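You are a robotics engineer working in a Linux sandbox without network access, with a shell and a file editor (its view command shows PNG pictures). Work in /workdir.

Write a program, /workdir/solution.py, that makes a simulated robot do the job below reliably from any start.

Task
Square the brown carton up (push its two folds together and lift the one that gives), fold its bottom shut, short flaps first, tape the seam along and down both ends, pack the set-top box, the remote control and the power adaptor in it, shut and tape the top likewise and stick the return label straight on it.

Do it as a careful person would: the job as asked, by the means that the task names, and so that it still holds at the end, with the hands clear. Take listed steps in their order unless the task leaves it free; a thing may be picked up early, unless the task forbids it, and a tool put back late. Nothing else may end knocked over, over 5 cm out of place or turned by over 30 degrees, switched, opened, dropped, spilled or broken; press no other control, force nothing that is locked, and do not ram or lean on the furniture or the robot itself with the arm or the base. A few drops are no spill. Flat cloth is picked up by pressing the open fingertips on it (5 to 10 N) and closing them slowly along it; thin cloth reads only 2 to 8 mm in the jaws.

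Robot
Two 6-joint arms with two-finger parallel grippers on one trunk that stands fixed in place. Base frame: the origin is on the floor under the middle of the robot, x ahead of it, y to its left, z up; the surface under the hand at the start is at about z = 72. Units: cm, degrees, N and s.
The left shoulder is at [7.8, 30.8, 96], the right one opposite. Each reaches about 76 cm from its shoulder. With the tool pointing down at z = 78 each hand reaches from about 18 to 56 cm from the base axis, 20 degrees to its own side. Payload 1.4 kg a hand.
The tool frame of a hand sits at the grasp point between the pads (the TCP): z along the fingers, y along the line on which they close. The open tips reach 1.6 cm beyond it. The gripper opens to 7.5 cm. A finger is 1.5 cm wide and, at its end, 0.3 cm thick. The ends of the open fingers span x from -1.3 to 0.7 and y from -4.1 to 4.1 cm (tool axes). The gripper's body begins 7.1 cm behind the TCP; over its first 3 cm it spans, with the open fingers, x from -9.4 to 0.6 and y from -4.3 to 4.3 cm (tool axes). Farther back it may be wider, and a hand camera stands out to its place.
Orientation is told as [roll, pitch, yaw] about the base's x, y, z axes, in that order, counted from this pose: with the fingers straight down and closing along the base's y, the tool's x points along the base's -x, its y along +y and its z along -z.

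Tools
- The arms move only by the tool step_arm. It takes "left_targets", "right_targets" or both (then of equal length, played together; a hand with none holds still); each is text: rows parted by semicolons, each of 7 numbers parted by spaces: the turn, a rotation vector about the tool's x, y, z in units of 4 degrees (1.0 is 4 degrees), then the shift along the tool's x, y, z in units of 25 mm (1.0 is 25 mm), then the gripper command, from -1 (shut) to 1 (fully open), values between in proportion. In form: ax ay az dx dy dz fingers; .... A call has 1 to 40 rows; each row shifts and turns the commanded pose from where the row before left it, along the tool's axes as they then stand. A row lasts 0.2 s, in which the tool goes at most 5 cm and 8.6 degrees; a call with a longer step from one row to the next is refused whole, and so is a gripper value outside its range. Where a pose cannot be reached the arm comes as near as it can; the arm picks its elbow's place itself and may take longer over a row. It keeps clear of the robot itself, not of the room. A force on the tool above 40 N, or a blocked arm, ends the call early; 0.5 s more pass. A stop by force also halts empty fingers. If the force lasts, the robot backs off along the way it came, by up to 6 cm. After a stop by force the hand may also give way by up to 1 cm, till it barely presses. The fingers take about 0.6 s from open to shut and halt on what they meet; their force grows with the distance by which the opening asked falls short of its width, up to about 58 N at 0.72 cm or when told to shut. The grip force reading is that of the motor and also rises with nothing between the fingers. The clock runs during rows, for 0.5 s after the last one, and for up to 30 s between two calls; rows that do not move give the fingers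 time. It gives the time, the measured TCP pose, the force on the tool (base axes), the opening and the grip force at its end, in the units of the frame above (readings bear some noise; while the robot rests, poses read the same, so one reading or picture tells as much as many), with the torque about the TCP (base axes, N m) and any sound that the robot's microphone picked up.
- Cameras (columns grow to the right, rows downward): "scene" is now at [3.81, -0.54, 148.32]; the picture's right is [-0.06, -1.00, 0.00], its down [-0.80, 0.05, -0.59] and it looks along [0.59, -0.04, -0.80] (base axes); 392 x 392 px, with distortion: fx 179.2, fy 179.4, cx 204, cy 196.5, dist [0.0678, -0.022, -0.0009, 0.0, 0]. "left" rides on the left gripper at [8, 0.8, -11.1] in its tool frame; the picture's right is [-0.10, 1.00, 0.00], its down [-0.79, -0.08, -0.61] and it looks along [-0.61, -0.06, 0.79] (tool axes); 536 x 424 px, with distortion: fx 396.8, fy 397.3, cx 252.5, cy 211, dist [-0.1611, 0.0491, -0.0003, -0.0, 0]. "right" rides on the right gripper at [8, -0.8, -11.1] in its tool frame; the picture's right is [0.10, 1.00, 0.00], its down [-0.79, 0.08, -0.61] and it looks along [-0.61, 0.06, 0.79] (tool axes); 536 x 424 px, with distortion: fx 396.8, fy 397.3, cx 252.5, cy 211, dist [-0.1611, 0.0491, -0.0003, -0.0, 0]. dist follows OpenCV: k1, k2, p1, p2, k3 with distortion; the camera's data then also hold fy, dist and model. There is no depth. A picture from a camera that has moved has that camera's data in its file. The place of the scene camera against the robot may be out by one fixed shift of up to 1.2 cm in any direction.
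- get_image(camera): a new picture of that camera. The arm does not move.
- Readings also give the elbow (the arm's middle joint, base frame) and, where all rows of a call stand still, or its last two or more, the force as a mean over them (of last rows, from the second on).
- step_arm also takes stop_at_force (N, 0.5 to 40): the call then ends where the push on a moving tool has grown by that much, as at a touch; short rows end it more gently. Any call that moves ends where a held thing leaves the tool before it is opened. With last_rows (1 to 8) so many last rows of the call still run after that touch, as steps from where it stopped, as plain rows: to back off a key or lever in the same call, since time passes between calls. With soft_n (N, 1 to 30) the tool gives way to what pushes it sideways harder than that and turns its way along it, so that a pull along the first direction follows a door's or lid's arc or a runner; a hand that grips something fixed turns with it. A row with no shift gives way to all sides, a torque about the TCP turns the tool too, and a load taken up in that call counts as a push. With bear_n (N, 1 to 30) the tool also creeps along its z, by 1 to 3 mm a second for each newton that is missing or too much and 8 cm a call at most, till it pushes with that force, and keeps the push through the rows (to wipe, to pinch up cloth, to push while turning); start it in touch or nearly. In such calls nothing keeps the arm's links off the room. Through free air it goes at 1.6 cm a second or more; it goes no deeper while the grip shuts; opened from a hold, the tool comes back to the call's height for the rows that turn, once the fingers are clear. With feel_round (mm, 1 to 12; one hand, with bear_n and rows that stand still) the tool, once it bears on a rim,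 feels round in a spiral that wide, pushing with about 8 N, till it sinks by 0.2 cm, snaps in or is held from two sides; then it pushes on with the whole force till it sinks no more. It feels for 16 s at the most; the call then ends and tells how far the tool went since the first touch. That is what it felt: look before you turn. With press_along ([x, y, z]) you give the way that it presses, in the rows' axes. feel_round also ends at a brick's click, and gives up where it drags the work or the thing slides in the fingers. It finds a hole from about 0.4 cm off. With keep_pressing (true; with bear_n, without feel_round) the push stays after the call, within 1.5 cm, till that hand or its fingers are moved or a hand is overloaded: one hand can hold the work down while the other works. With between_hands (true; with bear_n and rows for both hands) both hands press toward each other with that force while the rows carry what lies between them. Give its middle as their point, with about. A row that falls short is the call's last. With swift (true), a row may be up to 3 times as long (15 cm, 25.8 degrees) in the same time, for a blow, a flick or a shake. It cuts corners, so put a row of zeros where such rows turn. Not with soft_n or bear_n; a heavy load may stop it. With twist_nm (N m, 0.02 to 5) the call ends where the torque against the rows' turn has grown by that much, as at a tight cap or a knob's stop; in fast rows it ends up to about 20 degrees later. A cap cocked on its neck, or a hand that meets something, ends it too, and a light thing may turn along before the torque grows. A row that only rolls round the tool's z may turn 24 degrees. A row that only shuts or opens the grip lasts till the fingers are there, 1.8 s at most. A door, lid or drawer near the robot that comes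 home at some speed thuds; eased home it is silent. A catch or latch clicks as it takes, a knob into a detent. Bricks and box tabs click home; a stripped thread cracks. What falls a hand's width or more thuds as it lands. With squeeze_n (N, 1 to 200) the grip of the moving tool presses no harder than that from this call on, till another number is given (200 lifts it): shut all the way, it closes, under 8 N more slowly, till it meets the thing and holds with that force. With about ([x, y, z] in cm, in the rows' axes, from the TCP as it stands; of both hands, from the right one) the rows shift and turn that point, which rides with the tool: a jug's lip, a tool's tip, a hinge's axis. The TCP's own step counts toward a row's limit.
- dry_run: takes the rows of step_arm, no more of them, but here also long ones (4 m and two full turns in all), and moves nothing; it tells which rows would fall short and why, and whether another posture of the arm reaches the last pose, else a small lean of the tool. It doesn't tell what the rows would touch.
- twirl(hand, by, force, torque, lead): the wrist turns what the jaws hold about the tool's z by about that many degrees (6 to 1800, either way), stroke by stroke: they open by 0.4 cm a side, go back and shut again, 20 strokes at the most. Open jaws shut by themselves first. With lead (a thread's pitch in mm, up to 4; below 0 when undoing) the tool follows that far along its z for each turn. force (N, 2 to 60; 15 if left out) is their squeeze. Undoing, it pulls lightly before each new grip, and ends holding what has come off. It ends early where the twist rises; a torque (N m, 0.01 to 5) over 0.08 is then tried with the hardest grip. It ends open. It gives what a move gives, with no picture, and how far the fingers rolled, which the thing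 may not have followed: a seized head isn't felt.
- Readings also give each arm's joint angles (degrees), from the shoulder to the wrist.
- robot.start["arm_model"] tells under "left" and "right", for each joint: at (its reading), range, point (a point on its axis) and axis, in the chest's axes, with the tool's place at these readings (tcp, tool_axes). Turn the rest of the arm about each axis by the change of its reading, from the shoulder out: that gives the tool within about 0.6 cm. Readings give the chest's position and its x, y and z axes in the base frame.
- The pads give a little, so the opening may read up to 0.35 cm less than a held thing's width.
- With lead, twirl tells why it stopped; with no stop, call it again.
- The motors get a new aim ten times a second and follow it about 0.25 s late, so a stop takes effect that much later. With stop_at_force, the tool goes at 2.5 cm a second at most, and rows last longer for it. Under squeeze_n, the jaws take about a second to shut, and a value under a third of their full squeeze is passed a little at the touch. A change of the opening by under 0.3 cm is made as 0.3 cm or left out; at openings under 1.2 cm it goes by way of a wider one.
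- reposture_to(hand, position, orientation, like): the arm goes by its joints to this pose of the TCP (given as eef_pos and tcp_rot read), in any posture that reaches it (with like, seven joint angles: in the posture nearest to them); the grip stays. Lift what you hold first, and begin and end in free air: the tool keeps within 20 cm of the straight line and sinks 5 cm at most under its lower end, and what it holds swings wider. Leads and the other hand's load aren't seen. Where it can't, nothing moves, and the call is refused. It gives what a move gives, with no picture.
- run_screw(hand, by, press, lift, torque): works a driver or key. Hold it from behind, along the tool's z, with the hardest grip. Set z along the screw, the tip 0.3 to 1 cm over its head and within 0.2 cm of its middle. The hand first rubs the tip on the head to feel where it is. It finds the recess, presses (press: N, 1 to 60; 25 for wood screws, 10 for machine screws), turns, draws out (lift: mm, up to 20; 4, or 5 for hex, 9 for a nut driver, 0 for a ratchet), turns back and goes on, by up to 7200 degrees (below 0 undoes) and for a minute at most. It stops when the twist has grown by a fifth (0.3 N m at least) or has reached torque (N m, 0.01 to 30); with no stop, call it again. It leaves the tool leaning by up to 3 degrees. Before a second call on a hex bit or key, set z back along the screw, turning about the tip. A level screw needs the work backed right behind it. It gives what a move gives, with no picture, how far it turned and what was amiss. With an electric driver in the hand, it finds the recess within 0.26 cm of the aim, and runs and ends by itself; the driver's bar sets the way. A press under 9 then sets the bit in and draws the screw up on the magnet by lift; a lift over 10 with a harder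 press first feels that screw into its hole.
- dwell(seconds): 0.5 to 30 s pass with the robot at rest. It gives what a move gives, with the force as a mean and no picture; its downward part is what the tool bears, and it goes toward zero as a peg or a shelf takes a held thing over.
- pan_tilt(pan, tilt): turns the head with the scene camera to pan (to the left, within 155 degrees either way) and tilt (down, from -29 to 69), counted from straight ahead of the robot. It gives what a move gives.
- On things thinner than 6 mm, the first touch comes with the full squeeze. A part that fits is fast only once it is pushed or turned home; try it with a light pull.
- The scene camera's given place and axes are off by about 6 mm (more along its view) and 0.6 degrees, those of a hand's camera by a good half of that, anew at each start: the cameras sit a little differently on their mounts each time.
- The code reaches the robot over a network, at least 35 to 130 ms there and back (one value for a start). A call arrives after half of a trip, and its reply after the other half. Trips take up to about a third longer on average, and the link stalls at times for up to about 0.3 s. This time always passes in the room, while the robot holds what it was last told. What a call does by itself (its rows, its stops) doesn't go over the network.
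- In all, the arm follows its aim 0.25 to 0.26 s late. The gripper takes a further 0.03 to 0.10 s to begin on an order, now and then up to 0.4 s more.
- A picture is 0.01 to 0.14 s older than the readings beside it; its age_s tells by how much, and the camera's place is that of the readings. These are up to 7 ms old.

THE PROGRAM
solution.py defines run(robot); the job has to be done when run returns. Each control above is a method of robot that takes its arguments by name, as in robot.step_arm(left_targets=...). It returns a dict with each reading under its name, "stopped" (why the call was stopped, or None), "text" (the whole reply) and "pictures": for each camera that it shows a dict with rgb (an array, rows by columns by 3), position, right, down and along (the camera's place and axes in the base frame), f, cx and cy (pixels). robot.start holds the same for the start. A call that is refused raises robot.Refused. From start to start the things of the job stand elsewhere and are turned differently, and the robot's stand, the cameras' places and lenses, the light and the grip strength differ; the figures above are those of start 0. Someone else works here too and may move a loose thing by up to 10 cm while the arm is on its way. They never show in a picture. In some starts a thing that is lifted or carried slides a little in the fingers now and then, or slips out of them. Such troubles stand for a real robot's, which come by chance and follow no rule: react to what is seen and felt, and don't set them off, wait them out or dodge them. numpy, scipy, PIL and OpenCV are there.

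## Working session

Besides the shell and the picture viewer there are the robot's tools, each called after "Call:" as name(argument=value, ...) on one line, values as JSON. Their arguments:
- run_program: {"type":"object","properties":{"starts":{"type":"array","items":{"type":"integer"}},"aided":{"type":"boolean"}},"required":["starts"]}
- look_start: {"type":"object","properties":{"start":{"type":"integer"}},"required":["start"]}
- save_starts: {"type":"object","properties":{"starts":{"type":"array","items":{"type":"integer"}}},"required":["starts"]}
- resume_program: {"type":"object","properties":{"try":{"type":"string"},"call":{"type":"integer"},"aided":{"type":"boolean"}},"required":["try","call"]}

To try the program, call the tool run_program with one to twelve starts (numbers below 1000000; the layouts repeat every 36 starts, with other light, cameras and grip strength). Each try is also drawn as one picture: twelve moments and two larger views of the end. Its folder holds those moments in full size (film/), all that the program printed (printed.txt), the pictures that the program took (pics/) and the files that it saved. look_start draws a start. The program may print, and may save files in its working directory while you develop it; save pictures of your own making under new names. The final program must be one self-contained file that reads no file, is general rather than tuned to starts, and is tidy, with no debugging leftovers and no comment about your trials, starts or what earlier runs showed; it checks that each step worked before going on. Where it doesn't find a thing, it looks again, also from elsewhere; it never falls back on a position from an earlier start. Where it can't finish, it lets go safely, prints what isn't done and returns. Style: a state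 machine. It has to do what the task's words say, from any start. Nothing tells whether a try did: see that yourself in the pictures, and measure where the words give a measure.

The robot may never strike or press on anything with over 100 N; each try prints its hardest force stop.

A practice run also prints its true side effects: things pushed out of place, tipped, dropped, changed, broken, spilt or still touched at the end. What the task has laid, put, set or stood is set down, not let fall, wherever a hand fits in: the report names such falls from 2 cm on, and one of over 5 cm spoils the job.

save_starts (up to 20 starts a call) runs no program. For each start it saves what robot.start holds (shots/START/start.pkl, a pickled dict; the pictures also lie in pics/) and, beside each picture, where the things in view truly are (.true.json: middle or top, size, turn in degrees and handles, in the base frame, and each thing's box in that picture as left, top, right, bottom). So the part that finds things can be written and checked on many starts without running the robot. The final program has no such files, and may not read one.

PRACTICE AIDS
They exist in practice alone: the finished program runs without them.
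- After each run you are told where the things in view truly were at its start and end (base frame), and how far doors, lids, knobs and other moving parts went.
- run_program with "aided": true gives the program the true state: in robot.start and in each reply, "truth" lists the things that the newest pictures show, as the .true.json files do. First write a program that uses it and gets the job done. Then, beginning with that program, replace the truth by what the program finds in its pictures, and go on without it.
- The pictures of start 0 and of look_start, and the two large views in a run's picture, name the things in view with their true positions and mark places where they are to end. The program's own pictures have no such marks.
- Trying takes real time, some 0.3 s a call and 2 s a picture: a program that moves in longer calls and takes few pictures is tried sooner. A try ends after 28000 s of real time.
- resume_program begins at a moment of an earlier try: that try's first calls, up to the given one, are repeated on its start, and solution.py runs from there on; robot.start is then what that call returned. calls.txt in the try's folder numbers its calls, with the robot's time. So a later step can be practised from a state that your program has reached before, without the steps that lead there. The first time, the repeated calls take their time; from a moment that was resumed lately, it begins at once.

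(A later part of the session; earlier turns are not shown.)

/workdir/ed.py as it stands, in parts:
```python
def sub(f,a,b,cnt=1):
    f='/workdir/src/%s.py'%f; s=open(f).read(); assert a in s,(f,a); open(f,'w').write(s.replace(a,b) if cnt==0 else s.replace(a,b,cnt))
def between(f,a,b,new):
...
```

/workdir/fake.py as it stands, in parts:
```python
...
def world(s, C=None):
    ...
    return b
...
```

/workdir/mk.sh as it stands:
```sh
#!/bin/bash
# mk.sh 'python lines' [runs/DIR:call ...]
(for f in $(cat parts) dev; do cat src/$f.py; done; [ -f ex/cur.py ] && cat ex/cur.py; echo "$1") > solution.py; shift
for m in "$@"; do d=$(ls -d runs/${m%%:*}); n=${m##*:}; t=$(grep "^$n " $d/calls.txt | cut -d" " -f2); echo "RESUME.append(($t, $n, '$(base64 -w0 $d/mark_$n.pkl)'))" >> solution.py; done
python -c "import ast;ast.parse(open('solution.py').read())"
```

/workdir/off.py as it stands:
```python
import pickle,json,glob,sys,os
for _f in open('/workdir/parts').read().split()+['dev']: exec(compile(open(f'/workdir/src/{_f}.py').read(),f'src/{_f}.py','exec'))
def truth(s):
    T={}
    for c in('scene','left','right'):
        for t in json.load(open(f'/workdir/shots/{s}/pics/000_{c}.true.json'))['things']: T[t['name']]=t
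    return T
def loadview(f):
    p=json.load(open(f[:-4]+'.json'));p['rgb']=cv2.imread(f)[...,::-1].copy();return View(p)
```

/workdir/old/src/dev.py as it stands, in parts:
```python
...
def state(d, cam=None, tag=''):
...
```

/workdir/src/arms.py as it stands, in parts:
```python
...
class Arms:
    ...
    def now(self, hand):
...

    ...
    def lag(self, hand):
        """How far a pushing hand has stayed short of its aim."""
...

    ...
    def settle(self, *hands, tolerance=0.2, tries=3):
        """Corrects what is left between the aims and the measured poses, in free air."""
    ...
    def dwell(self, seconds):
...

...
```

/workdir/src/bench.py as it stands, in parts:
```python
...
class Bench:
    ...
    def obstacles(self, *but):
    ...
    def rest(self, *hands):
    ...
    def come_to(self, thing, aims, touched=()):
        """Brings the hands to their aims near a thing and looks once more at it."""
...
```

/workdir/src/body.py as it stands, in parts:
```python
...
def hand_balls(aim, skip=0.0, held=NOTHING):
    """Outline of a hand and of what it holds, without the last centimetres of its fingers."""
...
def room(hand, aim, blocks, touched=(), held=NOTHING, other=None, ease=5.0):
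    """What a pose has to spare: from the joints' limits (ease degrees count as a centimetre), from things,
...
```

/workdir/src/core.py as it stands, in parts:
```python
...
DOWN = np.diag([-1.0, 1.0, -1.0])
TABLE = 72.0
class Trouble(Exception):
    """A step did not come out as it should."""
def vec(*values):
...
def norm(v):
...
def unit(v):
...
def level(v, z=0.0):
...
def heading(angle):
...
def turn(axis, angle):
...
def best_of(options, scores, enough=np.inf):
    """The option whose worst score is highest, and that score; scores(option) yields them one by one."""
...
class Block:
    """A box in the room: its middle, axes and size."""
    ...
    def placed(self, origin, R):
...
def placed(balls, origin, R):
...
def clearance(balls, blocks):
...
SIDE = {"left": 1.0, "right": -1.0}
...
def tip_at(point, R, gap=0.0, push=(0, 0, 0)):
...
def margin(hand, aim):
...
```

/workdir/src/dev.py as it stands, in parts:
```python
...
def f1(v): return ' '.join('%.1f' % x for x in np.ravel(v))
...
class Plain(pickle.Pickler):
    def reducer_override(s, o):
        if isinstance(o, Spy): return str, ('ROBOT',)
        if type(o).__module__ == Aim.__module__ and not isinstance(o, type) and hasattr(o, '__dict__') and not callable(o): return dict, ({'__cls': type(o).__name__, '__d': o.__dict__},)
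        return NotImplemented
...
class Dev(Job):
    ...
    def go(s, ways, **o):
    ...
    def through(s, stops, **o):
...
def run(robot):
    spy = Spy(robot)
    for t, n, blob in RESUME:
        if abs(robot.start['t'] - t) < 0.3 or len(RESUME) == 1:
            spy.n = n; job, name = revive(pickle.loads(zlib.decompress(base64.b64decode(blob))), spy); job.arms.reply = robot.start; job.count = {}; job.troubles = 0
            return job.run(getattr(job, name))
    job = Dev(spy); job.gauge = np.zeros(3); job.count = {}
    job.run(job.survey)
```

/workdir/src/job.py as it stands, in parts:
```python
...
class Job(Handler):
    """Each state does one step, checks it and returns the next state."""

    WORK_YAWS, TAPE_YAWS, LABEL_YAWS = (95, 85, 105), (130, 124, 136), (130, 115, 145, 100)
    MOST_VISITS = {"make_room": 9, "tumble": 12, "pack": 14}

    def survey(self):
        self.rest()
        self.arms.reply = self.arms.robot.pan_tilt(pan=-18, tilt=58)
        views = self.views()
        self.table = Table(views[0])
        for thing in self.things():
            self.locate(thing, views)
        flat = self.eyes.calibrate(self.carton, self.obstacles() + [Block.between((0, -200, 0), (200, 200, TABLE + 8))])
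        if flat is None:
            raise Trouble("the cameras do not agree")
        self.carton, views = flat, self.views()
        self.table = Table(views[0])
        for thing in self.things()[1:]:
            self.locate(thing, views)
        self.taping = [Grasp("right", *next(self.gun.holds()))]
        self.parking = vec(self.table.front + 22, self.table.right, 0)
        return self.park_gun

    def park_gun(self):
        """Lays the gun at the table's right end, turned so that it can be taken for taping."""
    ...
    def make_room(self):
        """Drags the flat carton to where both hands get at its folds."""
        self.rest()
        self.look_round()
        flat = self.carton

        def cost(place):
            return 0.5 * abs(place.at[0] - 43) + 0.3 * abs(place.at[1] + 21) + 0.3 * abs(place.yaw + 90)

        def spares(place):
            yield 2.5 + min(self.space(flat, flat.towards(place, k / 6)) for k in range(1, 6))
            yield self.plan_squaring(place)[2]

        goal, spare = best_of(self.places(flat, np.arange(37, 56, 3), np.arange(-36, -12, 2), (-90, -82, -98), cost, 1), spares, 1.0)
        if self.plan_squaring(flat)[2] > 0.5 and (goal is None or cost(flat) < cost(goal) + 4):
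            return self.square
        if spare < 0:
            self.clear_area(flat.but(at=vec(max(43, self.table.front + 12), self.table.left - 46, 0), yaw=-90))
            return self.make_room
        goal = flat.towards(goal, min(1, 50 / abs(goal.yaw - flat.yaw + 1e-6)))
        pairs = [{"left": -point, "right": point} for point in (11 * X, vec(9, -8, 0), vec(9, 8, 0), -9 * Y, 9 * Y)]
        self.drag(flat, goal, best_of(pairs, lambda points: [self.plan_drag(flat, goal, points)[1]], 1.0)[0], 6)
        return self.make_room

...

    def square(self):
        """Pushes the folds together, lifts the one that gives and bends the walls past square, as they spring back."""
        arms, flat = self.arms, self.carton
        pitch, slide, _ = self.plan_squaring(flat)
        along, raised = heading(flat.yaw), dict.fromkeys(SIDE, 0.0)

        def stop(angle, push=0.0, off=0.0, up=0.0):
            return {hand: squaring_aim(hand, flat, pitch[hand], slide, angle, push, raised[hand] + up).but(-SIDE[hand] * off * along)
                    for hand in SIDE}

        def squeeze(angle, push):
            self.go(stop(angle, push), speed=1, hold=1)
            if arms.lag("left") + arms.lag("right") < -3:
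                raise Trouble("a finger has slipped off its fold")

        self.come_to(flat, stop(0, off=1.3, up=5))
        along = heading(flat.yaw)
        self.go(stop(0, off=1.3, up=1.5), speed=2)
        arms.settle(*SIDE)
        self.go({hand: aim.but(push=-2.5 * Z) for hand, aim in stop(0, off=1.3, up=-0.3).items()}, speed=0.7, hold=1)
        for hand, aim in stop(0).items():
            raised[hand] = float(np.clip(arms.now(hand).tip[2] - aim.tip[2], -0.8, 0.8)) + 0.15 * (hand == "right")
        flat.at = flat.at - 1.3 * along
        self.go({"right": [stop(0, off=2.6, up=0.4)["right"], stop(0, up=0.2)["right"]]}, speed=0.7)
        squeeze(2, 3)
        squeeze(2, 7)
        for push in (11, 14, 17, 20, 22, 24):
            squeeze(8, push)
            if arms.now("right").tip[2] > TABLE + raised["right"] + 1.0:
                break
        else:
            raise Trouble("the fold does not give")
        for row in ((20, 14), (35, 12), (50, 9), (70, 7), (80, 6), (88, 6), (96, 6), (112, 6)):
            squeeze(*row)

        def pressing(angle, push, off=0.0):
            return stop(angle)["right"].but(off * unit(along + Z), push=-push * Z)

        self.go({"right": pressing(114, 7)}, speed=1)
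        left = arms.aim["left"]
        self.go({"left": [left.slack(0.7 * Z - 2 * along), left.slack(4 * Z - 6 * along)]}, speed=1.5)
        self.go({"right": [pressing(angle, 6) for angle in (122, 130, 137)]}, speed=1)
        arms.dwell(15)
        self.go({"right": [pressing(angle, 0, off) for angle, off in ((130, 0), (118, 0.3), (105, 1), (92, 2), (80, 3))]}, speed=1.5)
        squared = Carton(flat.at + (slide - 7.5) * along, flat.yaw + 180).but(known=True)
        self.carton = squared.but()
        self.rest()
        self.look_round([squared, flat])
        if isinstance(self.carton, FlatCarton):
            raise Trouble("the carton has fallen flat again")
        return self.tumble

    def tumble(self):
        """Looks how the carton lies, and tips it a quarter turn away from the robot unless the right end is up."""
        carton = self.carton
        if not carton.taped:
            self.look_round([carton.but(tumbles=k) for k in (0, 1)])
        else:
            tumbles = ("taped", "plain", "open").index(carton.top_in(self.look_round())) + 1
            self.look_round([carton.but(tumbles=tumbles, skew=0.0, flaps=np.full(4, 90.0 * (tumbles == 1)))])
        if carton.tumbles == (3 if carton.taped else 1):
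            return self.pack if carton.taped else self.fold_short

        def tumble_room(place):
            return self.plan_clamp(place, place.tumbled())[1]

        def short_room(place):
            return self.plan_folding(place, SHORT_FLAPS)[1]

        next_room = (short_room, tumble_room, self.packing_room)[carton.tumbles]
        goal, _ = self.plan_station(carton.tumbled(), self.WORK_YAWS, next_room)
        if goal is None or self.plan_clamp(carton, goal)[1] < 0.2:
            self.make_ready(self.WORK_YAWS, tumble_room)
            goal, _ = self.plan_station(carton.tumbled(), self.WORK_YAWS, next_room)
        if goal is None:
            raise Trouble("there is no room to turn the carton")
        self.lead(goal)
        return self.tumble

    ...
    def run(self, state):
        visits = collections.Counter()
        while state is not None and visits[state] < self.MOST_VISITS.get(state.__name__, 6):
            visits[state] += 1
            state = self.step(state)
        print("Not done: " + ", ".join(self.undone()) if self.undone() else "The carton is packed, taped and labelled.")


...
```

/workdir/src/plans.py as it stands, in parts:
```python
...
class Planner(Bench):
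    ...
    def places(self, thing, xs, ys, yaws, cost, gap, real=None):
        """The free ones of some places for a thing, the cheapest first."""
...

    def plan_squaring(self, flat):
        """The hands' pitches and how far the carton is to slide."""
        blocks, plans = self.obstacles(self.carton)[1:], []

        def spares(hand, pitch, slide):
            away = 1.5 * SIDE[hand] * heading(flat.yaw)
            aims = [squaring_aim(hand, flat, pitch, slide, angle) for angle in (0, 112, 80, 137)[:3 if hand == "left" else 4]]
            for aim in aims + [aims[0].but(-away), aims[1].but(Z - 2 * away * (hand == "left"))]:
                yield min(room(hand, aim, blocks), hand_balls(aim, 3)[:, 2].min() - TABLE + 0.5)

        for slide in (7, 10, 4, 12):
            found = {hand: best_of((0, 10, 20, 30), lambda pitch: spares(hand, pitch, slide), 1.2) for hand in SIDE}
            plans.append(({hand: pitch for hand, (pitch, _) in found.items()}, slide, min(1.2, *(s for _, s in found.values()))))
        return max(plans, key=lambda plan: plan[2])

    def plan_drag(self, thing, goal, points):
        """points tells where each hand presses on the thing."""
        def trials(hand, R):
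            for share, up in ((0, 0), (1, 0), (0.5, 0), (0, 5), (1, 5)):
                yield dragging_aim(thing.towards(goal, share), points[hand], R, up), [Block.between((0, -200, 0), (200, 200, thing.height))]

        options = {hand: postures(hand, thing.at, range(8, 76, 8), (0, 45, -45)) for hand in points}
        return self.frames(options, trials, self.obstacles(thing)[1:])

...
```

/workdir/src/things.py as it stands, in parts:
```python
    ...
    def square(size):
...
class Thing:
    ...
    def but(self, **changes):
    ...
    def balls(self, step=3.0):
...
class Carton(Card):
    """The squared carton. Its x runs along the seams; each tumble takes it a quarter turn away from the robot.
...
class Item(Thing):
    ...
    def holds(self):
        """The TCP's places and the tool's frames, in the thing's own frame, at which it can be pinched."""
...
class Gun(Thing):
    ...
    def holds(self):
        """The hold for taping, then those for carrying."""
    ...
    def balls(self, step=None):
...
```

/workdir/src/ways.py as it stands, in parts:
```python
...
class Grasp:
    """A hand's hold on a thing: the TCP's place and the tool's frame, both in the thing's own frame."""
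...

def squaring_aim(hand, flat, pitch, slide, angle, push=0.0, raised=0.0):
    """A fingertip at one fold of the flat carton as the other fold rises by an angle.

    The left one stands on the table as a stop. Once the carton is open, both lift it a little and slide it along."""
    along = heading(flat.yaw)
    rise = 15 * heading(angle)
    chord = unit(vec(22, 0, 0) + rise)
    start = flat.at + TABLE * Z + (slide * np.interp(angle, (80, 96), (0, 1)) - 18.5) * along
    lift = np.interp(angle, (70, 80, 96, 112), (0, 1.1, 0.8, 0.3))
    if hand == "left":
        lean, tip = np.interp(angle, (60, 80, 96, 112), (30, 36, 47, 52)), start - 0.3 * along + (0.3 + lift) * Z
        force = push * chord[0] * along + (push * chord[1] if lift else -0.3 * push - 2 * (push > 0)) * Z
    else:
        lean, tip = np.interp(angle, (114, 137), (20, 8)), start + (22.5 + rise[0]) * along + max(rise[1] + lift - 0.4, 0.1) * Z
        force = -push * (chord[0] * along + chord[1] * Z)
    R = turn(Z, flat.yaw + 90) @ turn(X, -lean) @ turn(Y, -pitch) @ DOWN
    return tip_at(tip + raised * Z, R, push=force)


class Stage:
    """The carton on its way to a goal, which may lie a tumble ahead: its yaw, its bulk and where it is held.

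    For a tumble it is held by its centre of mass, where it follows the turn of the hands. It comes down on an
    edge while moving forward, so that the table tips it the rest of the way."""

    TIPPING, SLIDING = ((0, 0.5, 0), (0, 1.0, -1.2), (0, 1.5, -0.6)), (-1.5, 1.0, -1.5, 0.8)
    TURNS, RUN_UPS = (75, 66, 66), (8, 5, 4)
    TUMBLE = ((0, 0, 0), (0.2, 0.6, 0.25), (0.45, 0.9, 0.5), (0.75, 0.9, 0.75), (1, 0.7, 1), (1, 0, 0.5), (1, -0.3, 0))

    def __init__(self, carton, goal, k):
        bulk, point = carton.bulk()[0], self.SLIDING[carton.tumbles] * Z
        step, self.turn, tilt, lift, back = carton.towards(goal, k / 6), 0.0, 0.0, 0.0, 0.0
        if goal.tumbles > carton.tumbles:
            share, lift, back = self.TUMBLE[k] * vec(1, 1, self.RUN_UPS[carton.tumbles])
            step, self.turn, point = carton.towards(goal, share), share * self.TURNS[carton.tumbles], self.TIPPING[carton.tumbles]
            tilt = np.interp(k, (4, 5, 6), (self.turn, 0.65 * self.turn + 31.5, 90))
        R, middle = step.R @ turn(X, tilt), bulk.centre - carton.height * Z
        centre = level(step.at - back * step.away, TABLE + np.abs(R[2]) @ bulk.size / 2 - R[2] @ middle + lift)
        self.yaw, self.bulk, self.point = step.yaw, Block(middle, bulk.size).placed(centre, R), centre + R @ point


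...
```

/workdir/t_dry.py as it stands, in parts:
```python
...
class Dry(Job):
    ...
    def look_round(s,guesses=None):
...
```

```bash
cd /workdir; rm ex/cur.py; cat > /tmp/e.py <<'E'
from ed import *
between('ways','def squaring_aim','class Stage:','''def squaring_aim(hand, flat, pitch, angle, push=0.0, down=0.0):
    """A fingertip's edge on one fold of the flat carton, level with its crease, as the fold that gives rises by an angle."""
    along, (cos, sin, _) = heading(flat.yaw), heading(angle)
    tip, chord = flat.at + (TABLE + 0.2) * Z - 18.8 * along, unit((22 + 15 * cos) * along + 15 * sin * Z)
    if hand == "left":
        lean, force = 42, push * level(chord) - (0.15 * push + 1.5) * (push > 0) * Z
    else:
        lean, force = -30, -push * chord - down * Z
        tip = tip + (22.6 + 15 * cos) * along + (0.38 + 15 * sin) * Z
    return tip_at(tip, turn(Z, flat.yaw + 90) @ turn(X, -lean) @ turn(Y, -pitch) @ DOWN, push=force)


def leaning_wall(flat):
    """The end wall of a flat carton that is bent past square."""
    return Block((-24, 0, TABLE + 5.1), (15, 25, 0.5), turn(Y, 43)).placed(flat.at, flat.R)


''')
between('plans','    def plan_squaring','    def plan_drag','''    def plan_squaring(self, flat):
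        """The pitches of the hands that square a flat carton up."""
        blocks, along = self.obstacles(self.carton)[1:], heading(flat.yaw)

        def spares(hand, pitch):
            stops = ((2, 1.3, 0), (2, 0, 0), (2, 1.3, 5), *([(2, 11, 5)] if hand == "left" else [(70, 0, 0), (100, 0, 0), (137, 0, 0)]))
            for angle, off, up in stops:
                aim = squaring_aim(hand, flat, pitch, angle).but(up * Z - SIDE[hand] * off * along)
                yield min(room(hand, aim, blocks), hand_balls(aim, 3)[:, 2].min() - TABLE + 0.5, margin(hand, aim) / 10 - 0.5)

        found = {hand: best_of((10, 0, 20, 30), lambda pitch: spares(hand, pitch), 1.2) for hand in SIDE}
        return {hand: pitch for hand, (pitch, _) in found.items()}, min(clearance(leaning_wall(flat).balls(), blocks), *(s for _, s in found.values()))

''')
sub('job','self.plan_squaring(place)[2]','self.plan_squaring(place)[1]')
sub('job','self.plan_squaring(flat)[2]','self.plan_squaring(flat)[1]')
between('job','    def square(self):','    def tumble(self):','''    def square(self):
        """Pushes the folds together, lifts the one that gives and bends the walls past square, as they spring back.

        The carton opens only under a push right at its creases, so each try takes the fold at another height."""
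        arms, flat = self.arms, self.carton
        self.look_round()
        pitch, spare = self.plan_squaring(flat)
        if spare < 0:
            return self.make_room
        raised = dict.fromkeys(SIDE, 0.0)

        def stop(angle, push=0.0, down=0.0, off=0.0, up=0.0):
            return {hand: squaring_aim(hand, flat, pitch[hand], angle, push, down).but((raised[hand] + up) * Z - SIDE[hand] * off * heading(flat.yaw))
                    for hand in SIDE}

        def squeeze(*rows):
            self.through([stop(*row) for row in rows], speed=1, hold=1)
            if arms.lag("left") + arms.lag("right") < -3:
                raise Trouble("a finger has slipped off its fold")
            return norm(arms.now("left").tip - arms.now("right").tip)

        self.come_to(flat, stop(2, off=1.3, up=5))
        along = heading(flat.yaw)
        self.go(stop(2, off=1.3, up=1.3), speed=2)
        arms.settle(*SIDE)
        self.go({hand: aim.but((TABLE - 0.1 - aim.tip[2]) * Z, push=-2.5 * Z) for hand, aim in stop(2, off=1.3).items()}, speed=0.7, hold=1)
        raised = {hand: arms.now(hand).tip[2] - TABLE - 0.2 for hand in SIDE}
        if max(map(abs, raised.values())) > 0.9:
            raise Trouble("a finger has come down on something")
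        height = arms.now("right").tip[2] + next(self.fold_heights)
        flat.at = flat.at - 1.3 * along
        self.go({"right": [stop(2, off=off, up=-0.3)["right"] for off in (2.6, -0.2)]}, speed=0.7)
        for _ in range(6):
            self.go({"right": [stop(2, off=off)["right"] for off in (0.6, 0.6, -0.2)]}, speed=0.5)
            error = arms.now("right").tip[2] - height
            if abs(error) < 0.08:
                break
            raised["right"] -= 0.8 * error
        squeeze((2, 3), (2, 8))
        span = squeeze((2, 12))
        if squeeze((3, 17), (9, 17), (20, 14), (36, 12)) > span - 0.9:
            squeeze((20, 10), (2, 8), (2, 2))
            raise Trouble("the fold does not give")
        squeeze((50, 8), (70, 6), (85, 5, 2), (97, 3, 7))
        self.go({"left": [stop(2, off=off, up=up)["left"] for off, up in ((0, 0), (2, 1.5), (11, 5))]}, speed=2)
        self.go({"right": [stop(*row)["right"] for row in ((110, 1, 7), (122, 0, 6), (137, 0, 6))]}, speed=1)
        arms.dwell(15)
        self.go({"right": [stop(angle, off=off, up=off)["right"] for angle, off in ((130, 0), (118, 0.2), (105, 0.7), (92, 1.4), (80, 2.2))]}, speed=1.5)
        squared = Carton(flat.at - 7.5 * along, flat.yaw + 180).but(known=True)
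        self.carton = squared.but()
        self.rest()
        self.look_round([squared, flat])
        if isinstance(self.carton, FlatCarton):
            raise Trouble("the carton has fallen flat again")
        return self.tumble

''')
sub('job','''        self.parking = vec(self.table.front + 22, self.table.right, 0)
''','''        self.parking = vec(self.table.front + 22, self.table.right, 0)
''')
sub('job','''    MOST_VISITS = {"make_room": 9, "tumble": 12, "pack": 14}
''','''    MOST_VISITS = {"make_room": 12, "square": 12, "tumble": 12, "pack": 14}

    def __init__(self, robot):
        super().__init__(robot)
        self.fold_heights = itertools.cycle((0.9, 0.78, 1.02, 0.85, 0.68, 0.96))
''')
sub('dev','''        if isinstance(o, Spy): return str, ('ROBOT',)''','''        if isinstance(o, Spy): return str, ('ROBOT',)
        if isinstance(o, itertools.cycle): return str, ('CYCLE',)''')
sub('dev','''job.troubles = 0
''','''job.troubles = 0; job.fold_heights = Job(spy).fold_heights
''')
E
python - < /tmp/e.py; cat ed.py; ./mk.sh "STOP_AT='tumble'; TRACE=SHOW=('square',)" 081_start0:67 081_start3:80
```

```text
def sub(f,a,b,cnt=1):
    f='/workdir/src/%s.py'%f; s=open(f).read(); assert a in s,(f,a); open(f,'w').write(s.replace(a,b) if cnt==0 else s.replace(a,b,cnt))
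def between(f,a,b,new):
    f='/workdir/src/%s.py'%f; s=open(f).read(); i=s.index(a); j=s.index(b,i) if b else len(s); open(f,'w').write(s[:i]+new+s[j:])
```

Call:
resume_program(try="081_start3", call=80, aided=true)

```text
start 3: the program crashed; ended at 120 s after 0 calls; force stops 0; side effects: none; picture: runs/097_start3/film.png
truly, at the start (base frame, cm): brown carton middle [49.0, -8.7, 72.2], turned -90.0 degrees; set-top box middle [41.5, 9.3, 73.4], turned -4.0 degrees; brown carton inside top [44.8, -8.7, 79.8], turned -90.0 degrees; remote control middle [44.9, 19.2, 73.0], turned -18.0 degrees; power adaptor middle [53.1, 9.0, 73.5], turned -86.0 degrees; return label middle [63.8, 12.8, 79.5], turned -90.0 degrees; brown carton left bottom flap middle [40.8, -5.2, 72.8], turned to 0.0 degrees (shut 90.0, open 0.0); brown carton front bottom flap middle [40.4, -8.7, 72.2], turned to 0.0 degrees (shut 90.0, open 0.0); brown carton back bottom flap middle [40.4, -23.7, 73.1], turned to 0.0 degrees (shut 90.0, open 0.0); brown carton left wall middle [49.0, -5.2, 72.8], turned to 2.0 degrees (shut 90.0, open 0.0); brown carton back wall middle [49.0, -23.7, 73.1], turned to 178.0 degrees (shut 90.0, open 0.0); brown carton left top flap middle [57.2, -5.2, 72.8], turned to 0.0 degrees (shut 90.0, open 0.0); brown carton front top flap middle [57.6, -8.7, 72.2], turned to 0.0 degrees (shut 90.0, open 0.0); brown carton back top flap middle [57.6, -23.7, 73.1], turned to 0.0 degrees (shut 90.0, open 0.0)
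truly, at the end (base frame, cm): set-top box middle [41.5, 9.3, 73.4], turned -4.0 degrees; brown carton inside top [41.2, -13.4, 79.8], turned -93.0 degrees; remote control middle [44.9, 19.2, 73.0], turned -18.0 degrees; power adaptor middle [53.1, 9.0, 73.5], turned -86.0 degrees; return label middle [63.8, 12.8, 79.5], turned -90.0 degrees; blue tape gun middle [39.1, -53.4, 74.9], turned 12.0 degrees; brown carton right bottom flap middle [36.4, -31.7, 72.4], turned to 0.0 degrees (shut 90.0, open 0.0); brown carton back bottom flap middle [36.1, -28.2, 73.1], turned to 0.0 degrees (shut 90.0, open 0.0); brown carton right wall middle [44.6, -32.1, 72.4], turned to 2.0 degrees (shut 90.0, open 0.0); brown carton back wall middle [44.8, -28.5, 73.1], turned to 178.0 degrees (shut 90.0, open 0.0); brown carton right top flap middle [52.8, -32.4, 72.4], turned to -0.0 degrees (shut 90.0, open 0.0); brown carton back top flap middle [53.4, -28.9, 73.1], turned to 0.0 degrees (shut 90.0, open 0.0)
truly, parts that move: brown carton left bottom flap turns from 90 (shut) to 0 (open) degrees: 0 at the start, 0 to 0 on the way, 0 at the end; brown carton front bottom flap turns from 90 (shut) to 0 (open) degrees: 0 at the start, 0 to 0 on the way, 0 at the end; brown carton back bottom flap turns from 90 (shut) to 0 (open) degrees: 0 at the start, 0 to 0 on the way, 0 at the end; brown carton left wall turns from 90 (shut) to 0 (open) degrees: 2 at the start, 2 to 2 on the way, 2 at the end; brown carton back wall turns from 90 (shut) to 0 (open) degrees: 178 at the start, 178 to 178 on the way, 178 at the end; brown carton left top flap turns from 90 (shut) to 0 (open) degrees: 0 at the start, 0 to 0 on the way, 0 at the end; brown carton front top flap turns from 90 (shut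) to 0 (open) degrees: 0 at the start, 0 to 0 on the way, 0 at the end; brown carton back top flap turns from 90 (shut) to 0 (open) degrees: 0 at the start, 0 to 0 on the way, 0 at the end
Traceback (most recent call last):
  File "solution.py", line 2289, in run
    spy.n = n; job, name = revive(pickle.loads(zlib.decompress(base64.b64decode(blob))), spy); job.arms.reply = robot.start; job.count = {}; job.troubles = 0; job.fold_heights = Job(spy).fold_heights
                                                                                                                                                                                  ~~~^^^^^
  File "solution.py", line 1833, in __init__
    super().__init__(robot)
    ~~~~~~~~~~~~~~~~^^^^^^^
  File "solution.py", line 1175, in __init__
    self.eyes = Eyes(self.arms)
                ~~~~^^^^^^^^^^^
  File "solution.py", line 1059, in __init__
    view, (p, R) = View(arms.robot.start["pictures"][hand]), arms.reading(hand)
                        ~~~~~~~~~~~~~~~~~~~~~~~~~~~~^^^^^^
KeyError: 'left'
```

```bash
cd /workdir; cat > /tmp/e.py <<'E'
from ed import *
sub('job','''        self.fold_heights = itertools.cycle((0.9, 0.78, 1.02, 0.85, 0.68, 0.96))
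''','''        self.visits = collections.Counter()
''')
sub('job','''    MOST_VISITS =''','''    FOLD_HEIGHTS = (0.96, 0.9, 0.78, 1.02, 0.85, 0.68)
    MOST_VISITS =''')
sub('job','next(self.fold_heights)','self.FOLD_HEIGHTS[self.visits["square"] % len(self.FOLD_HEIGHTS)]')
sub('job','''        visits = collections.Counter()
        while state is not None and visits[state] < self.MOST_VISITS.get(state.__name__, 6):
            visits[state] += 1
''','''        while state is not None and self.visits[state.__name__] < self.MOST_VISITS.get(state.__name__, 6):
            self.visits[state.__name__] += 1
''')
sub('dev','''
        if isinstance(o, itertools.cycle): return str, ('CYCLE',)''','')
sub('dev','job.fold_heights = Job(spy).fold_heights','job.visits = collections.Counter()')
E
python - < /tmp/e.py; ./mk.sh "STOP_AT='tumble'; TRACE=SHOW=('square',)" 081_start0:67 081_start3:80
```

```text
(no output)
```

Call:
resume_program(try="081_start3", call=80, aided=true)

```text
start 3: the program ran to its end; ended at 382 s after 134 calls; force stops 0; side effects: none; picture: runs/098_start3/film.png
truly, at the start (base frame, cm): brown carton middle [49.0, -8.7, 72.2], turned -90.0 degrees; set-top box middle [41.5, 9.3, 73.4], turned -4.0 degrees; brown carton inside top [44.8, -8.7, 79.8], turned -90.0 degrees; remote control middle [44.9, 19.2, 73.0], turned -18.0 degrees; power adaptor middle [53.1, 9.0, 73.5], turned -86.0 degrees; return label middle [63.8, 12.8, 79.5], turned -90.0 degrees; brown carton left bottom flap middle [40.8, -5.2, 72.8], turned to 0.0 degrees (shut 90.0, open 0.0); brown carton front bottom flap middle [40.4, -8.7, 72.2], turned to 0.0 degrees (shut 90.0, open 0.0); brown carton back bottom flap middle [40.4, -23.7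, 73.1], turned to 0.0 degrees (shut 90.0, open 0.0); brown carton left wall middle [49.0, -5.2, 72.8], turned to 2.0 degrees (shut 90.0, open 0.0); brown carton back wall middle [49.0, -23.7, 73.1], turned to 178.0 degrees (shut 90.0, open 0.0); brown carton left top flap middle [57.2, -5.2, 72.8], turned to 0.0 degrees (shut 90.0, open 0.0); brown carton front top flap middle [57.6, -8.7, 72.2], turned to 0.0 degrees (shut 90.0, open 0.0); brown carton back top flap middle [57.6, -23.7, 73.1], turned to 0.0 degrees (shut 90.0, open 0.0)
truly, at the end (base frame, cm): set-top box middle [41.5, 9.3, 73.4], turned -4.0 degrees; brown carton inside top [47.3, -14.5, 79.8], turned -89.0 degrees; power adaptor middle [53.1, 9.0, 73.5], turned -86.0 degrees; return label middle [63.8, 12.8, 79.5], turned -90.0 degrees; brown carton left wall middle [51.5, -10.9, 72.8], turned to 2.0 degrees (shut 90.0, open 0.0); brown carton back wall middle [51.7, -29.4, 73.1], turned to 178.0 degrees (shut 90.0, open 0.0); brown carton left bottom flap middle [43.2, -11.0, 72.8], turned to 0.0 degrees (shut 90.0, open 0.0); brown carton left top flap middle [59.7, -10.8, 72.8], turned to 0.0 degrees (shut 90.0, open 0.0); brown carton back bottom flap middle [43.1, -29.5, 73.1], turned to 0.0 degrees (shut 90.0, open 0.0); brown carton back top flap middle [60.3, -29.3, 73.1], turned to 0.0 degrees (shut 90.0, open 0.0); brown carton front bottom flap middle [42.9, -14.5, 72.2], turned to 0.1 degrees (shut 90.0, open 0.0); brown carton front top flap middle [60.2, -14.3, 72.2], turned to 0.0 degrees (shut 90.0, open 0.0); blue tape gun middle [39.1, -53.4, 74.9], turned 12.0 degrees; label feeder middle [67.1, 12.8, 75.7], turned -90.0 degrees; carton leaflet middle [86.9, -19.2, 85.3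], turned -90.0 degrees
truly, parts that move: brown carton left bottom flap turns from 90 (shut) to 0 (open) degrees: 0 at the start, 0 to 0 on the way, 0 at the end; brown carton front bottom flap turns from 90 (shut) to 0 (open) degrees: 0 at the start, 0 to 0.1 on the way, 0.1 at the end; brown carton back bottom flap turns from 90 (shut) to 0 (open) degrees: 0 at the start, 0 to 0 on the way, 0 at the end; brown carton left wall turns from 90 (shut) to 0 (open) degrees: 2 at the start, 2 to 2 on the way, 2 at the end; brown carton back wall turns from 90 (shut) to 0 (open) degrees: 178 at the start, 178 to 178 on the way, 178 at the end; brown carton left top flap turns from 90 (shut) to 0 (open) degrees: 0 at the start, 0 to 0 on the way, 0 at the end; brown carton front top flap turns from 90 (shut) to 0 (open) degrees: 0 at the start, 0 to 0 on the way, 0 at the end; brown carton back top flap turns from 90 (shut) to 0 (open) degrees: 0 at the start, 0 to 0 on the way, 0 at the end
80 square: flat e[0.2 0.1 0.7] w2
81 make_room: flat e[1.5 -0.3 0.0] w2
93 make_room: flat e[1.1 -0.2 0.0] w2
103 make_room: flat e[1.0 -0.2 0.0] w2
113 make_room: flat e[1.0 -0.2 -1.0] w2
125 make_room: flat e[0.7 -0.2 -2.0] w2
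135 make_room: flat e[0.9 -0.2 -1.0] w2
146 make_room: flat e[0.8 -0.2 -1.0] w2
157 make_room: flat e[0.7 -0.2 -1.0] w2
169 make_room: flat e[0.6 -0.2 -1.0] w2
180 make_room: flat e[0.5 -0.2 -1.0] w2
191 make_room: flat e[0.5 -0.1 -1.0] w2
203 make_room: flat e[0.5 -0.1 -1.0] w2
Not done: square the carton up, shut and tape its bottom, pack the set-top box, pack the remote control, pack the power adaptor, shut and tape its top, stick the label on, put the tape gun back
```

```bash
cd /workdir; cat fake.py; cat t_dry.py; sed -n 140,313p src/things.py
```

```text
from off import *
class Fake:
    """ideal arms; pictures replayed from a run folder"""
    class Refused(Exception): pass
    def __init__(s, start, folder=None):
        s.start = pickle.load(open(f'/workdir/shots/{start}/start.pkl', 'rb')); s.r = dict(s.start); s.r['stopped'] = None; s.r['text'] = ''; s.t = 0
        s.pics = sorted(glob.glob(f'{folder}/pics/*.png'))[3:] if folder else []
        s.pose = {h: (vec(*s.r[h + '_eef_pos']), Rotation.from_euler('xyz', s.r[h + '_tcp_rot'], degrees=True).as_matrix() @ DOWN) for h in SIDE}; s.width = {h: 0 for h in SIDE}
    def step_arm(s, left_targets=None, right_targets=None, **k):
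        for h, t in (('left', left_targets), ('right', right_targets)):
            if not t: continue
            p, R = s.pose[h]
            for row in t.split(';'):
                v = vec(*map(float, row.split())); p = p + R @ v[3:6] * 2.5; R = R @ from_rotvec(v[:3] * 4)
            s.pose[h] = p, R; s.r[h + '_eef_pos'] = list(p); s.r[h + '_tcp_rot'] = list(to_rpy(R)); s.r[h + '_opening'] = max(s.width[h], (v[6] + 1) * 3.75)
        s.t += 0.5 + 0.2 * len((left_targets or right_targets).split(';')); s.r['t'] = s.t
        return dict(s.r)
    def pan_tilt(s, **k): return dict(s.r)
    def dwell(s, seconds): s.t += seconds; return dict(s.r)
    def get_image(s, camera):
        f = s.pics.pop(0); assert camera in f, (camera, f)
        p = json.load(open(f[:-4] + '.json')); p['rgb'] = cv2.imread(f)[..., ::-1].copy()
        return dict(s.r, pictures={camera: p})
def drawn(v, faces, scale=1.0, pts=None, flip=False):
    im = cv2.resize(np.clip(v.rgb[..., ::-1] * 150 * (.5 + .5 * v.open[..., None]), 0, 255).astype(np.uint8), None, fx=scale, fy=scale, interpolation=cv2.INTER_CUBIC if scale > 1 else cv2.INTER_AREA)
    for q in v.project(faces): cv2.polylines(im, [np.round(((np.clip(q, -2000, 2000) + .5) * scale - .5) * 16).astype(np.int32)], True, (0, 255, 255), 1, cv2.LINE_AA, 4)
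    return im[::-1, ::-1].copy() if flip else im
def sheetpng(ims, cols, out='/workdir/v/a.png'):
    H = max(i.shape[0] for i in ims); W = max(i.shape[1] for i in ims); ims = [cv2.copyMakeBorder(i, 0, H - i.shape[0], 0, W - i.shape[1], 0) for i in ims]
    while len(ims) % cols: ims.append(ims[0] * 0)
    cv2.imwrite(out, np.vstack([np.hstack(ims[i:i + cols]) for i in range(0, len(ims), cols)]))
def world(s, C=None):
    d = pickle.load(open('/workdir/layouts.pkl', 'rb'))[s]; b = (C or Planner)(Fake(s)); tb = b.table = object.__new__(Table)
    tb.front, tb.left = d['front'], d['left']; tb.back, tb.right = tb.front + 68, tb.left - 87
    tb.leaflet = Block.between((d['lx'], d['ly'] - 46, TABLE), (120, d['ly'], 104))
    b.carton = FlatCarton(*d['flat']); b.gun = Gun(*d['blue tape gun']); b.feeder = Feeder(d['return label'][0], d['return label'][1] + 90)
    b.items = [C(*d[C.name]) for C in (SetTopBox, Remote, Adaptor)]
    for t in b.things(): t.known = True
    return b
def loadmark(run, n):
    f = glob.glob(f'/workdir/runs/{run}/mark_{n}.pkl')[0]
    return revive(pickle.loads(zlib.decompress(open(f, 'rb').read())), Fake(0))[0]
def runview(job, f, rest=True):
    """a picture of a run as the program saw it (arms at rest masked)"""
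    cam = f.split('_')[-1][:-4]; v = loadview(f); E = job.eyes
    v.at, v.R = E.place(cam, E.told(cam, v), E.fix[cam], job.arms.offset.get(cam))
    if cam == 'scene' and rest: v = v.without(sum((arm_parts(h, rest_aim(h)) for h in SIDE), []), .9)
    v.balance(E.colour[cam]); return v
from fake import *
def _cmd(s,h,a): s.last_q[h]=solve_arm(h,a.p,a.R)[0]; return a.p,a.R
Arms.command=_cmd
class Dry(Job):
    def views(s,*h): return []
    def look_round(s,guesses=None):
        if guesses and isinstance(guesses[-1],Carton) and not s.carton.taped: guesses=[g for g in guesses if g.tumbles==s.tt]
        s.spot(s.carton,[],guesses)
    tt=0
    def spot(s,thing,views,guesses=None,within=0):
        if guesses: g=guesses[0]; thing.__class__,thing.__dict__=type(g),dict(vars(g),known=True)
        return True
    def holding(s,h): return h in s.held
    def go(s,ways,**o):
        s.arms.heard='snap rip'
        for h,w in ways.items():
            for a in (w if isinstance(w,list) else [w]):
                if margin(h,a)<0: s.o+=' !%s%.0f'%(h[0],margin(h,a))
        super().go(ways,**o)
    def pick(s,t,g): s.o+=' %s%.0f/%.1f'%(g.hand[0].upper(),math.degrees(math.acos(-g.R[2,2])),s.grasp_room(g,t,t)); super().pick(t,g)
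    def put(s,h,p): s.o+='>%.0f,%.0f'%tuple(p.at[:2])*isinstance(p,Item); super().put(h,p)
    def drag(s,t,g,*a): s.o+=' drag%.0f'%t.way_from(g); super().drag(t,g,*a)
    def lead(s,g): s.o+=" %s%.0f,%.0f,%.0f/%.1f"%("st"[g.tumbles-s.carton.tumbles],*g.at[:2],g.yaw,s.plan_clamp(s.carton,g)[1]); super().lead(g); s.tt=g.tumbles
    def check_unmoved(s,t): pass
    def peel(s): r=super().peel(); s.o+=' L%.1f'%s.plan_labelling(s.carton)[-1]; return r
    def fold(s,f,*a): s.o+=' f%.1f'%s.plan_folding(s.carton,f)[1]; super().fold(f,*a)
    def tape(s): s.o+=' T%.1f'%s.plan_taping(s.carton)[2]; return super().tape()
    def release(s,h,p,g):
        if p.floor>TABLE: s.o+=' P%.1f'%s.plan_packing(*s.held[h],s.carton)[2]
        super().release(h,p,g)
Carton.top_in=lambda c,v: 'taped' if sys._getframe(1).f_code.co_name=='tape' else ('taped','plain','open')[b.tt-1]
_tr=Arms.travel
def travel(s,goals,blocks):
    try: _tr(s,goals,blocks)
    except Trouble:
        b.dbg=(goals,blocks); raise
Arms.travel=travel
def dry(k):
    global b
    b=world(k,Dry); b.o=''; t0=time.time()
    if k==8: b.gun.at[1]=-57
    b.gun_home,b.taping=None,[Grasp("right",*next(b.gun.holds()))]; b.parking=vec(b.table.front+22,b.table.right+6,0); b.rest()
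    st=b.park_gun
    try:
        for n in range(45):
            if st: st=st(); b.o+=' |'
    except Trouble as e: b.o+=' TROUBLE %s %s'%(st.__name__,e)
    print(k,b.o.replace(' |','|'),'%.0fs %.0fs'%(time.time()-t0,b.arms.robot.t),flush=True)

    return b
if __name__=='__main__':
    for k in map(int,sys.argv[1:]): dry(k)
                                                       for y in (-1, 0, 1, -5, -4, 4, 5)]) @ block.R.T)
        warmth = sample(view.warmth, pixels)
        if np.percentile(sample(view.light, pixels), 20) < 0.25:
            return "open"
        return "taped" if np.median(warmth[:3]) - np.median(warmth[3:]) > 0.17 else "plain"

    def body(self):
        """The upright carton without its flaps."""
        return Block(self.centre, (self.LENGTH, self.WIDTH, self.DEPTH), self.R)

    def hinge(self, k):
        """The middle of a flap's hinge, the way out over its wall, and the flap's length."""
        out = self.R @ self.OUTWARD[k]
        return self.rim + out * (self.LENGTH if k < 2 else self.WIDTH) / 2, out, self.SHORT_FLAP if k < 2 else self.LONG_FLAP


class Item(Thing):
    """One of the things to pack: a box, known by its top face."""

    size, jut, weight, middle = vec(0, 0, 0), 0.0, 1.0, Z

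    @property
    def height(self):
        return self.floor + self.size[2]

    def outline(self):
        length, width = self.size[:2] / 2
        return np.array([sheet(-length, length, width, self.height, self.height)])

    def bulk(self):
        return [Block((self.floor + self.size[2] / 2) * Z, self.size + 2 * self.jut * X)]

    def look(self, view):
        return Look(view, neutral(view), view.pinkness)

    @property
    def width(self):
        return self.size[1]

    def holds(self):
        """The TCP's places and the tool's frames, in the thing's own frame, at which it can be pinched."""
        for side, lean, flip in itertools.product((0, 8, -8), (0, 12, -12, 25, -25, 40, -40, 55, -55), (1, -1)):
            R = axes(leaning(X, lean, Y, side), flip * X)
            depth = min(2.0, self.size[2] - 0.45 - abs(R[2, 0]) - 3 * abs(R[2, 1]))
            if depth > 0.8:
                yield (self.size[2] - depth) * Z + (0.8 * R[0, 2]) * X - R @ TIP, R


class SetTopBox(Item):
    name, size, weight = "set-top box", vec(11, 5.6, 2.8), 1.5

    def look(self, view):
        return Look(view, neutral(view) * ramp(-view.light, -1.05, -0.8), view.pinkness - 0.2 * view.light)


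class Remote(Item):
    name, size, weight = "remote control", vec(13.5, 3.8, 2), 0.8


class Adaptor(Item):
    """Its prongs jut out of one end."""

    name, size, jut, weight = "power adaptor", vec(6.2, 4.2, 3), 1.7, 0.8

    def look(self, view):
        return white_look(view, level(self.at, self.height))


class Gun(Thing):
    """The tape gun on its side; its x runs from the handle to the roller."""

    name, yaws, height, spread = "tape gun", range(-90, 90, 4), 75.5, (2.0, 2.0, 5.0)
    BALLS = np.array([*[(a, -1.7, 0, 1.8) for a in range(-14, -1, 2)], (9, -2.5, 0, 3.2), (13.5, -4.5, 0, 2.7),
                      *[(*(vec(4.1, 1.1, z) + 4.2 * heading(a)), 1.1) for a in range(0, 360, 30) for z in (-1.8, 1.8)]])
    MIDDLE, ROLLER, HANDLE = 74.9, vec(14.15, -5.1, 0), vec(-5, -1.7, -0.3)
    TAPING = axes(leaning(-X, 15), X)
    width, weight, middle = 2.2, 5.0, vec(1.5, 0.1, 2.9)

    def holds(self):
        """The hold for taping, then those for carrying."""
        for R in (self.TAPING, *(axes(leaning(-X, lean), -X) for lean in (20, 30, 38))):
            yield self.HANDLE + (self.MIDDLE - TABLE) * Z, R

    def balls(self, step=None):
        return placed(self.BALLS, level(self.at, self.MIDDLE), self.R)

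    def outline(self):
        hub = [np.array(sheet(-3.4, 3.4, 1.4, 77.4, 77.4)) @ turn(Z, a).T + (4.1, 1.1, 0) for a in range(0, 180, 45)]
        return np.r_[Block((-7.8, -1.85, self.MIDDLE), (12.8, 2.1, 2.6)).faces(), hub]

    def bulk(self):
        return [Block((-8.3, -1.7, self.MIDDLE), (14, 2.6, 3)), Block((4.1, 1.1, self.MIDDLE), (10.4, 10.4, 5.8)),
                Block((11.5, -3.2, self.MIDDLE), (8, 6.5, 5.8))]

    def look(self, view):
        return Look(view, ramp(-view.warmth, 0.15, 0.3), -view.warm)


class Label(Thing):
    """Its x runs from the end that is pinched, and may be raised, to the other one."""

    name, spread, raised, pressed = "label", (2.0, 2.0, 8.0), 0.0, False
    yaws = property(lambda self: self.yaw + np.arange(-30, 31, 5.0))
    PINCH = -3.3 * X

    def outline(self):
        return np.array([sheet(-5 + 0.2 * self.raised, -1.7, 3, self.height + self.raised, self.height),
                         sheet(-1.7, 5, 3, self.height, self.height)])

    def point(self, spot):
        return level(self.at, self.height) + self.R @ spot

    def look(self, view):
        return white_look(view, level(self.at, self.height))


class Feeder(Label):
    """The feeder is known by the label that lies on it."""

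    name, yaws, height, spread = "label feeder", range(-90, 90, 4), 79.5, (2.0, 2.0, 5.0)

    def outline(self):
        return np.array([sheet(-5, 5, 3, self.height, self.height)])

    def bulk(self):
        return [Block.between((-2.9, -6, TABLE), (9.2, 6, self.height))]


class Table:
    """The edges of the table and the leaflet that stands at its back."""

    def __init__(self, view):
        spots = plan_spots(TABLE)
        green = view.open & (np.abs(view.pinkness) < 0.05) & (np.abs(view.warmth) < 0.05) & (view.light > 0.55)
        top = spots[patches(plan(view, green, TABLE), 100)]
        self.front, self.right = np.percentile(top[:, :2], 0.1, axis=0)
        self.back, self.left = np.percentile(top[:, :2], 99.9, axis=0)
        paper = plan(view, neutral(view) * (view.light > 0.6) * view.open, TABLE)
        paper = spots[patches(paper * (self.inside(spots) > 0.5) * (spots[..., 0] > self.front + 38), 150)]
        foot = paper[paper[:, 0] < paper[:, 0].min() + 8]
        self.leaflet = Block.between((foot[:, 0].min() - 0.5, foot[:, 1].min() - 1, TABLE), (120, foot[:, 1].max() + 1, 104))

    def inside(self, points):
        """How far points lie within the edges."""
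        x, y = points[..., 0], points[..., 1]
        return np.min([x - self.front, self.back - x, self.left - y, y - self.right], 0)


def patches(image, area):
    """The patches of a plan that cover at least so many square centimetres."""
    mask = cv2.morphologyEx((image > 0.5).astype(np.uint8), cv2.MORPH_OPEN, np.ones((4, 4)))
    _, labels, stats, _ = cv2.connectedComponentsWithStats(mask)
    found = (labels > 0) & (stats[labels, cv2.CC_STAT_AREA] * PLAN_STEP ** 2 >= area)
    if not found.any():
        raise Trouble("the table is not in sight")
    return found


def fitted(thing, looks, reaches=(2.5, 1.5, 1.0, 0.7, 0.5)):
    """The thing, set onto its edges in the looks."""
    def model(numbers):
        faces = thing.shifted(numbers).faces()
        return [look.view.local(faces) for look in looks]

    return thing.shifted(fit_edges(looks, model, thing.spread, reaches, 0.15)[0])


def searched(thing, look, allowed):
    """The thing at the place on the table where it fits a look best."""
    for _ in range(2):
        turned = {yaw: (thing.at, thing.shifted((0, 0, yaw - thing.yaw)).faces()) for yaw in thing.yaws}
        at, yaw = search_plan(look, turned, thing.height, allowed)
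        thing = thing.shifted((*(at - thing.at)[:2], yaw - thing.yaw))
    return thing
```

```bash
cd /workdir; cat off.py | head -20; cat > t_sq.py <<'E'
from t_dry import *
import t_dry
for k in map(int,sys.argv[1:]):
    b=t_dry.b=world(k,Dry); b.o=''
    if k==8: b.gun.at[1]=-57
    b.gun_home,b.taping=None,[Grasp("right",*next(b.gun.holds()))]; b.parking=vec(b.table.front+22,b.table.right,0); b.rest()
    try: b.park_gun()
    except Trouble as e: print(k,e); continue
    f=b.carton; res=[]
    for p in b.places(f,np.arange(37,56,3),np.arange(-36,-12,2),(-90,-80,-100),lambda p:0,1):
        res.append((b.plan_squaring(p)[1],*p.at[:2],p.yaw))
    res.sort(reverse=True)
    print(k,'front %.0f right %.0f gun %.0f %.0f %.0f'%(b.table.front,b.table.right,*b.gun.at[:2],b.gun.yaw),'n',len(res),'>1:',sum(r[0]>1 for r in res),'>.3:',sum(r[0]>.3 for r in res),f1(res[0]) if res else '',flush=True)
E
(python t_sq.py $(seq 0 2 35) > /tmp/a.txt & python t_sq.py $(seq 1 2 35) > /tmp/b.txt; wait); sort -n /tmp/a.txt /tmp/b.txt
```

```text
import pickle,json,glob,sys,os
for _f in open('/workdir/parts').read().split()+['dev']: exec(compile(open(f'/workdir/src/{_f}.py').read(),f'src/{_f}.py','exec'))
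def truth(s):
    T={}
    for c in('scene','left','right'):
        for t in json.load(open(f'/workdir/shots/{s}/pics/000_{c}.true.json'))['things']: T[t['name']]=t
    return T
def loadview(f):
    p=json.load(open(f[:-4]+'.json'));p['rgb']=cv2.imread(f)[...,::-1].copy();return View(p)
0 front 29 right -70 gun 44 -62 15 n 59 >1: 0 >.3: 1 0.9 43.0 -32.0 -100.0
1 front 24 right -62 gun 38 -54 15 n 103 >1: 4 >.3: 23 1.5 40.0 -20.0 -100.0
2 front 20 right -67 gun 41 -60 15 n 81 >1: 4 >.3: 11 2.1 37.0 -30.0 -100.0
3 front 29 right -62 gun 44 -54 30 n 59 >1: 0 >.3: 0 0.2 46.0 -22.0 -100.0
4 front 30 right -60 gun 38 -54 15 n 69 >1: 0 >.3: 0 0.2 46.0 -22.0 -80.0
5 front 30 right -70 gun 44 -64 15 n 106 >1: 2 >.3: 4 1.2 43.0 -32.0 -100.0
6 front 25 right -61 gun 38 -54 15 n 39 >1: 0 >.3: 0 0.2 46.0 -22.0 -80.0
7 front 35 right -62 gun 50 -54 30 n 35 >1: 0 >.3: 3 0.6 52.0 -20.0 -100.0
8 front 24 right -70 gun 44 -64 15 n 67 >1: 1 >.3: 3 1.6 37.0 -36.0 -90.0
9 front 24 right -71 gun 44 -64 15 n 56 >1: 2 >.3: 8 2.2 37.0 -34.0 -90.0
10 front 29 right -62 gun 44 -54 30 n 74 >1: 0 >.3: 2 0.8 43.0 -22.0 -100.0
11 front 24 right -57 gun 35 -50 15 n 74 >1: 0 >.3: 3 0.9 46.0 -16.0 -80.0
12 front 35 right -64 gun 47 -58 30 n 43 >1: 0 >.3: 1 0.5 49.0 -26.0 -100.0
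13 front 20 right -66 gun 41 -60 15 n 56 >1: 1 >.3: 3 1.3 37.0 -30.0 -100.0
14 front 25 right -60 gun 35 -52 15 n 63 >1: 0 >.3: 1 0.4 37.0 -20.0 -100.0
15 front 34 right -65 gun 47 -58 30 n 59 >1: 5 >.3: 16 1.7 49.0 -20.0 -100.0
16 front 25 right -71 gun 44 -64 15 n 34 >1: 0 >.3: 1 0.9 40.0 -34.0 -100.0
17 front 25 right -76 gun 44 -70 15 n 51 >1: 0 >.3: 4 0.6 46.0 -36.0 -100.0
18 front 31 right -60 gun 50 -52 30 n 55 >1: 1 >.3: 5 1.2 46.0 -20.0 -100.0
19 front 29 right -70 gun 44 -64 15 n 70 >1: 0 >.3: 1 0.7 43.0 -34.0 -100.0
20 front 34 right -71 gun 44 -64 15 n 41 >1: 0 >.3: 0 -0.4 49.0 -32.0 -100.0
21 front 34 right -72 gun 44 -64 15 n 48 >1: 0 >.3: 0 -0.0 52.0 -30.0 -100.0
22 front 25 right -76 gun 44 -70 15 n 48 >1: 0 >.3: 0 0.2 37.0 -36.0 -80.0
23 front 34 right -66 gun 53 -58 30 n 40 >1: 0 >.3: 0 0.2 46.0 -26.0 -80.0
24 front 29 right -60 gun 38 -54 15 n 74 >1: 0 >.3: 5 1.0 49.0 -18.0 -80.0
25 front 34 right -61 gun 47 -54 30 n 28 >1: 0 >.3: 0 -0.3 49.0 -20.0 -90.0
26 front 38 right -62 gun 50 -56 30 n 37 >1: 0 >.3: 4 0.5 52.0 -24.0 -100.0
27 front 35 right -60 gun 50 -52 30 n 24 >1: 0 >.3: 3 0.7 49.0 -20.0 -100.0
28 front 26 right -76 gun 47 -68 15 n 50 >1: 5 >.3: 14 1.9 40.0 -36.0 -90.0
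29 front 30 right -61 gun 41 -54 30 n 79 >1: 0 >.3: 3 1.0 43.0 -20.0 -100.0
30 front 29 right -66 gun 44 -58 30 n 52 >1: 1 >.3: 4 1.3 43.0 -24.0 -100.0
31 front 30 right -62 gun 41 -56 30 n 82 >1: 0 >.3: 1 0.5 43.0 -24.0 -100.0
32 front 19 right -57 gun 35 -50 15 n 28 >1: 1 >.3: 4 1.2 40.0 -14.0 -80.0
33 front 25 right -72 gun 44 -64 15 n 60 >1: 0 >.3: 1 0.5 46.0 -32.0 -100.0
34 front 20 right -58 gun 35 -52 15 n 56 >1: 0 >.3: 1 0.4 37.0 -20.0 -100.0
35 front 34 right -76 gun 47 -68 15 n 32 >1: 0 >.3: 0 -0.2 52.0 -36.0 -100.0
```

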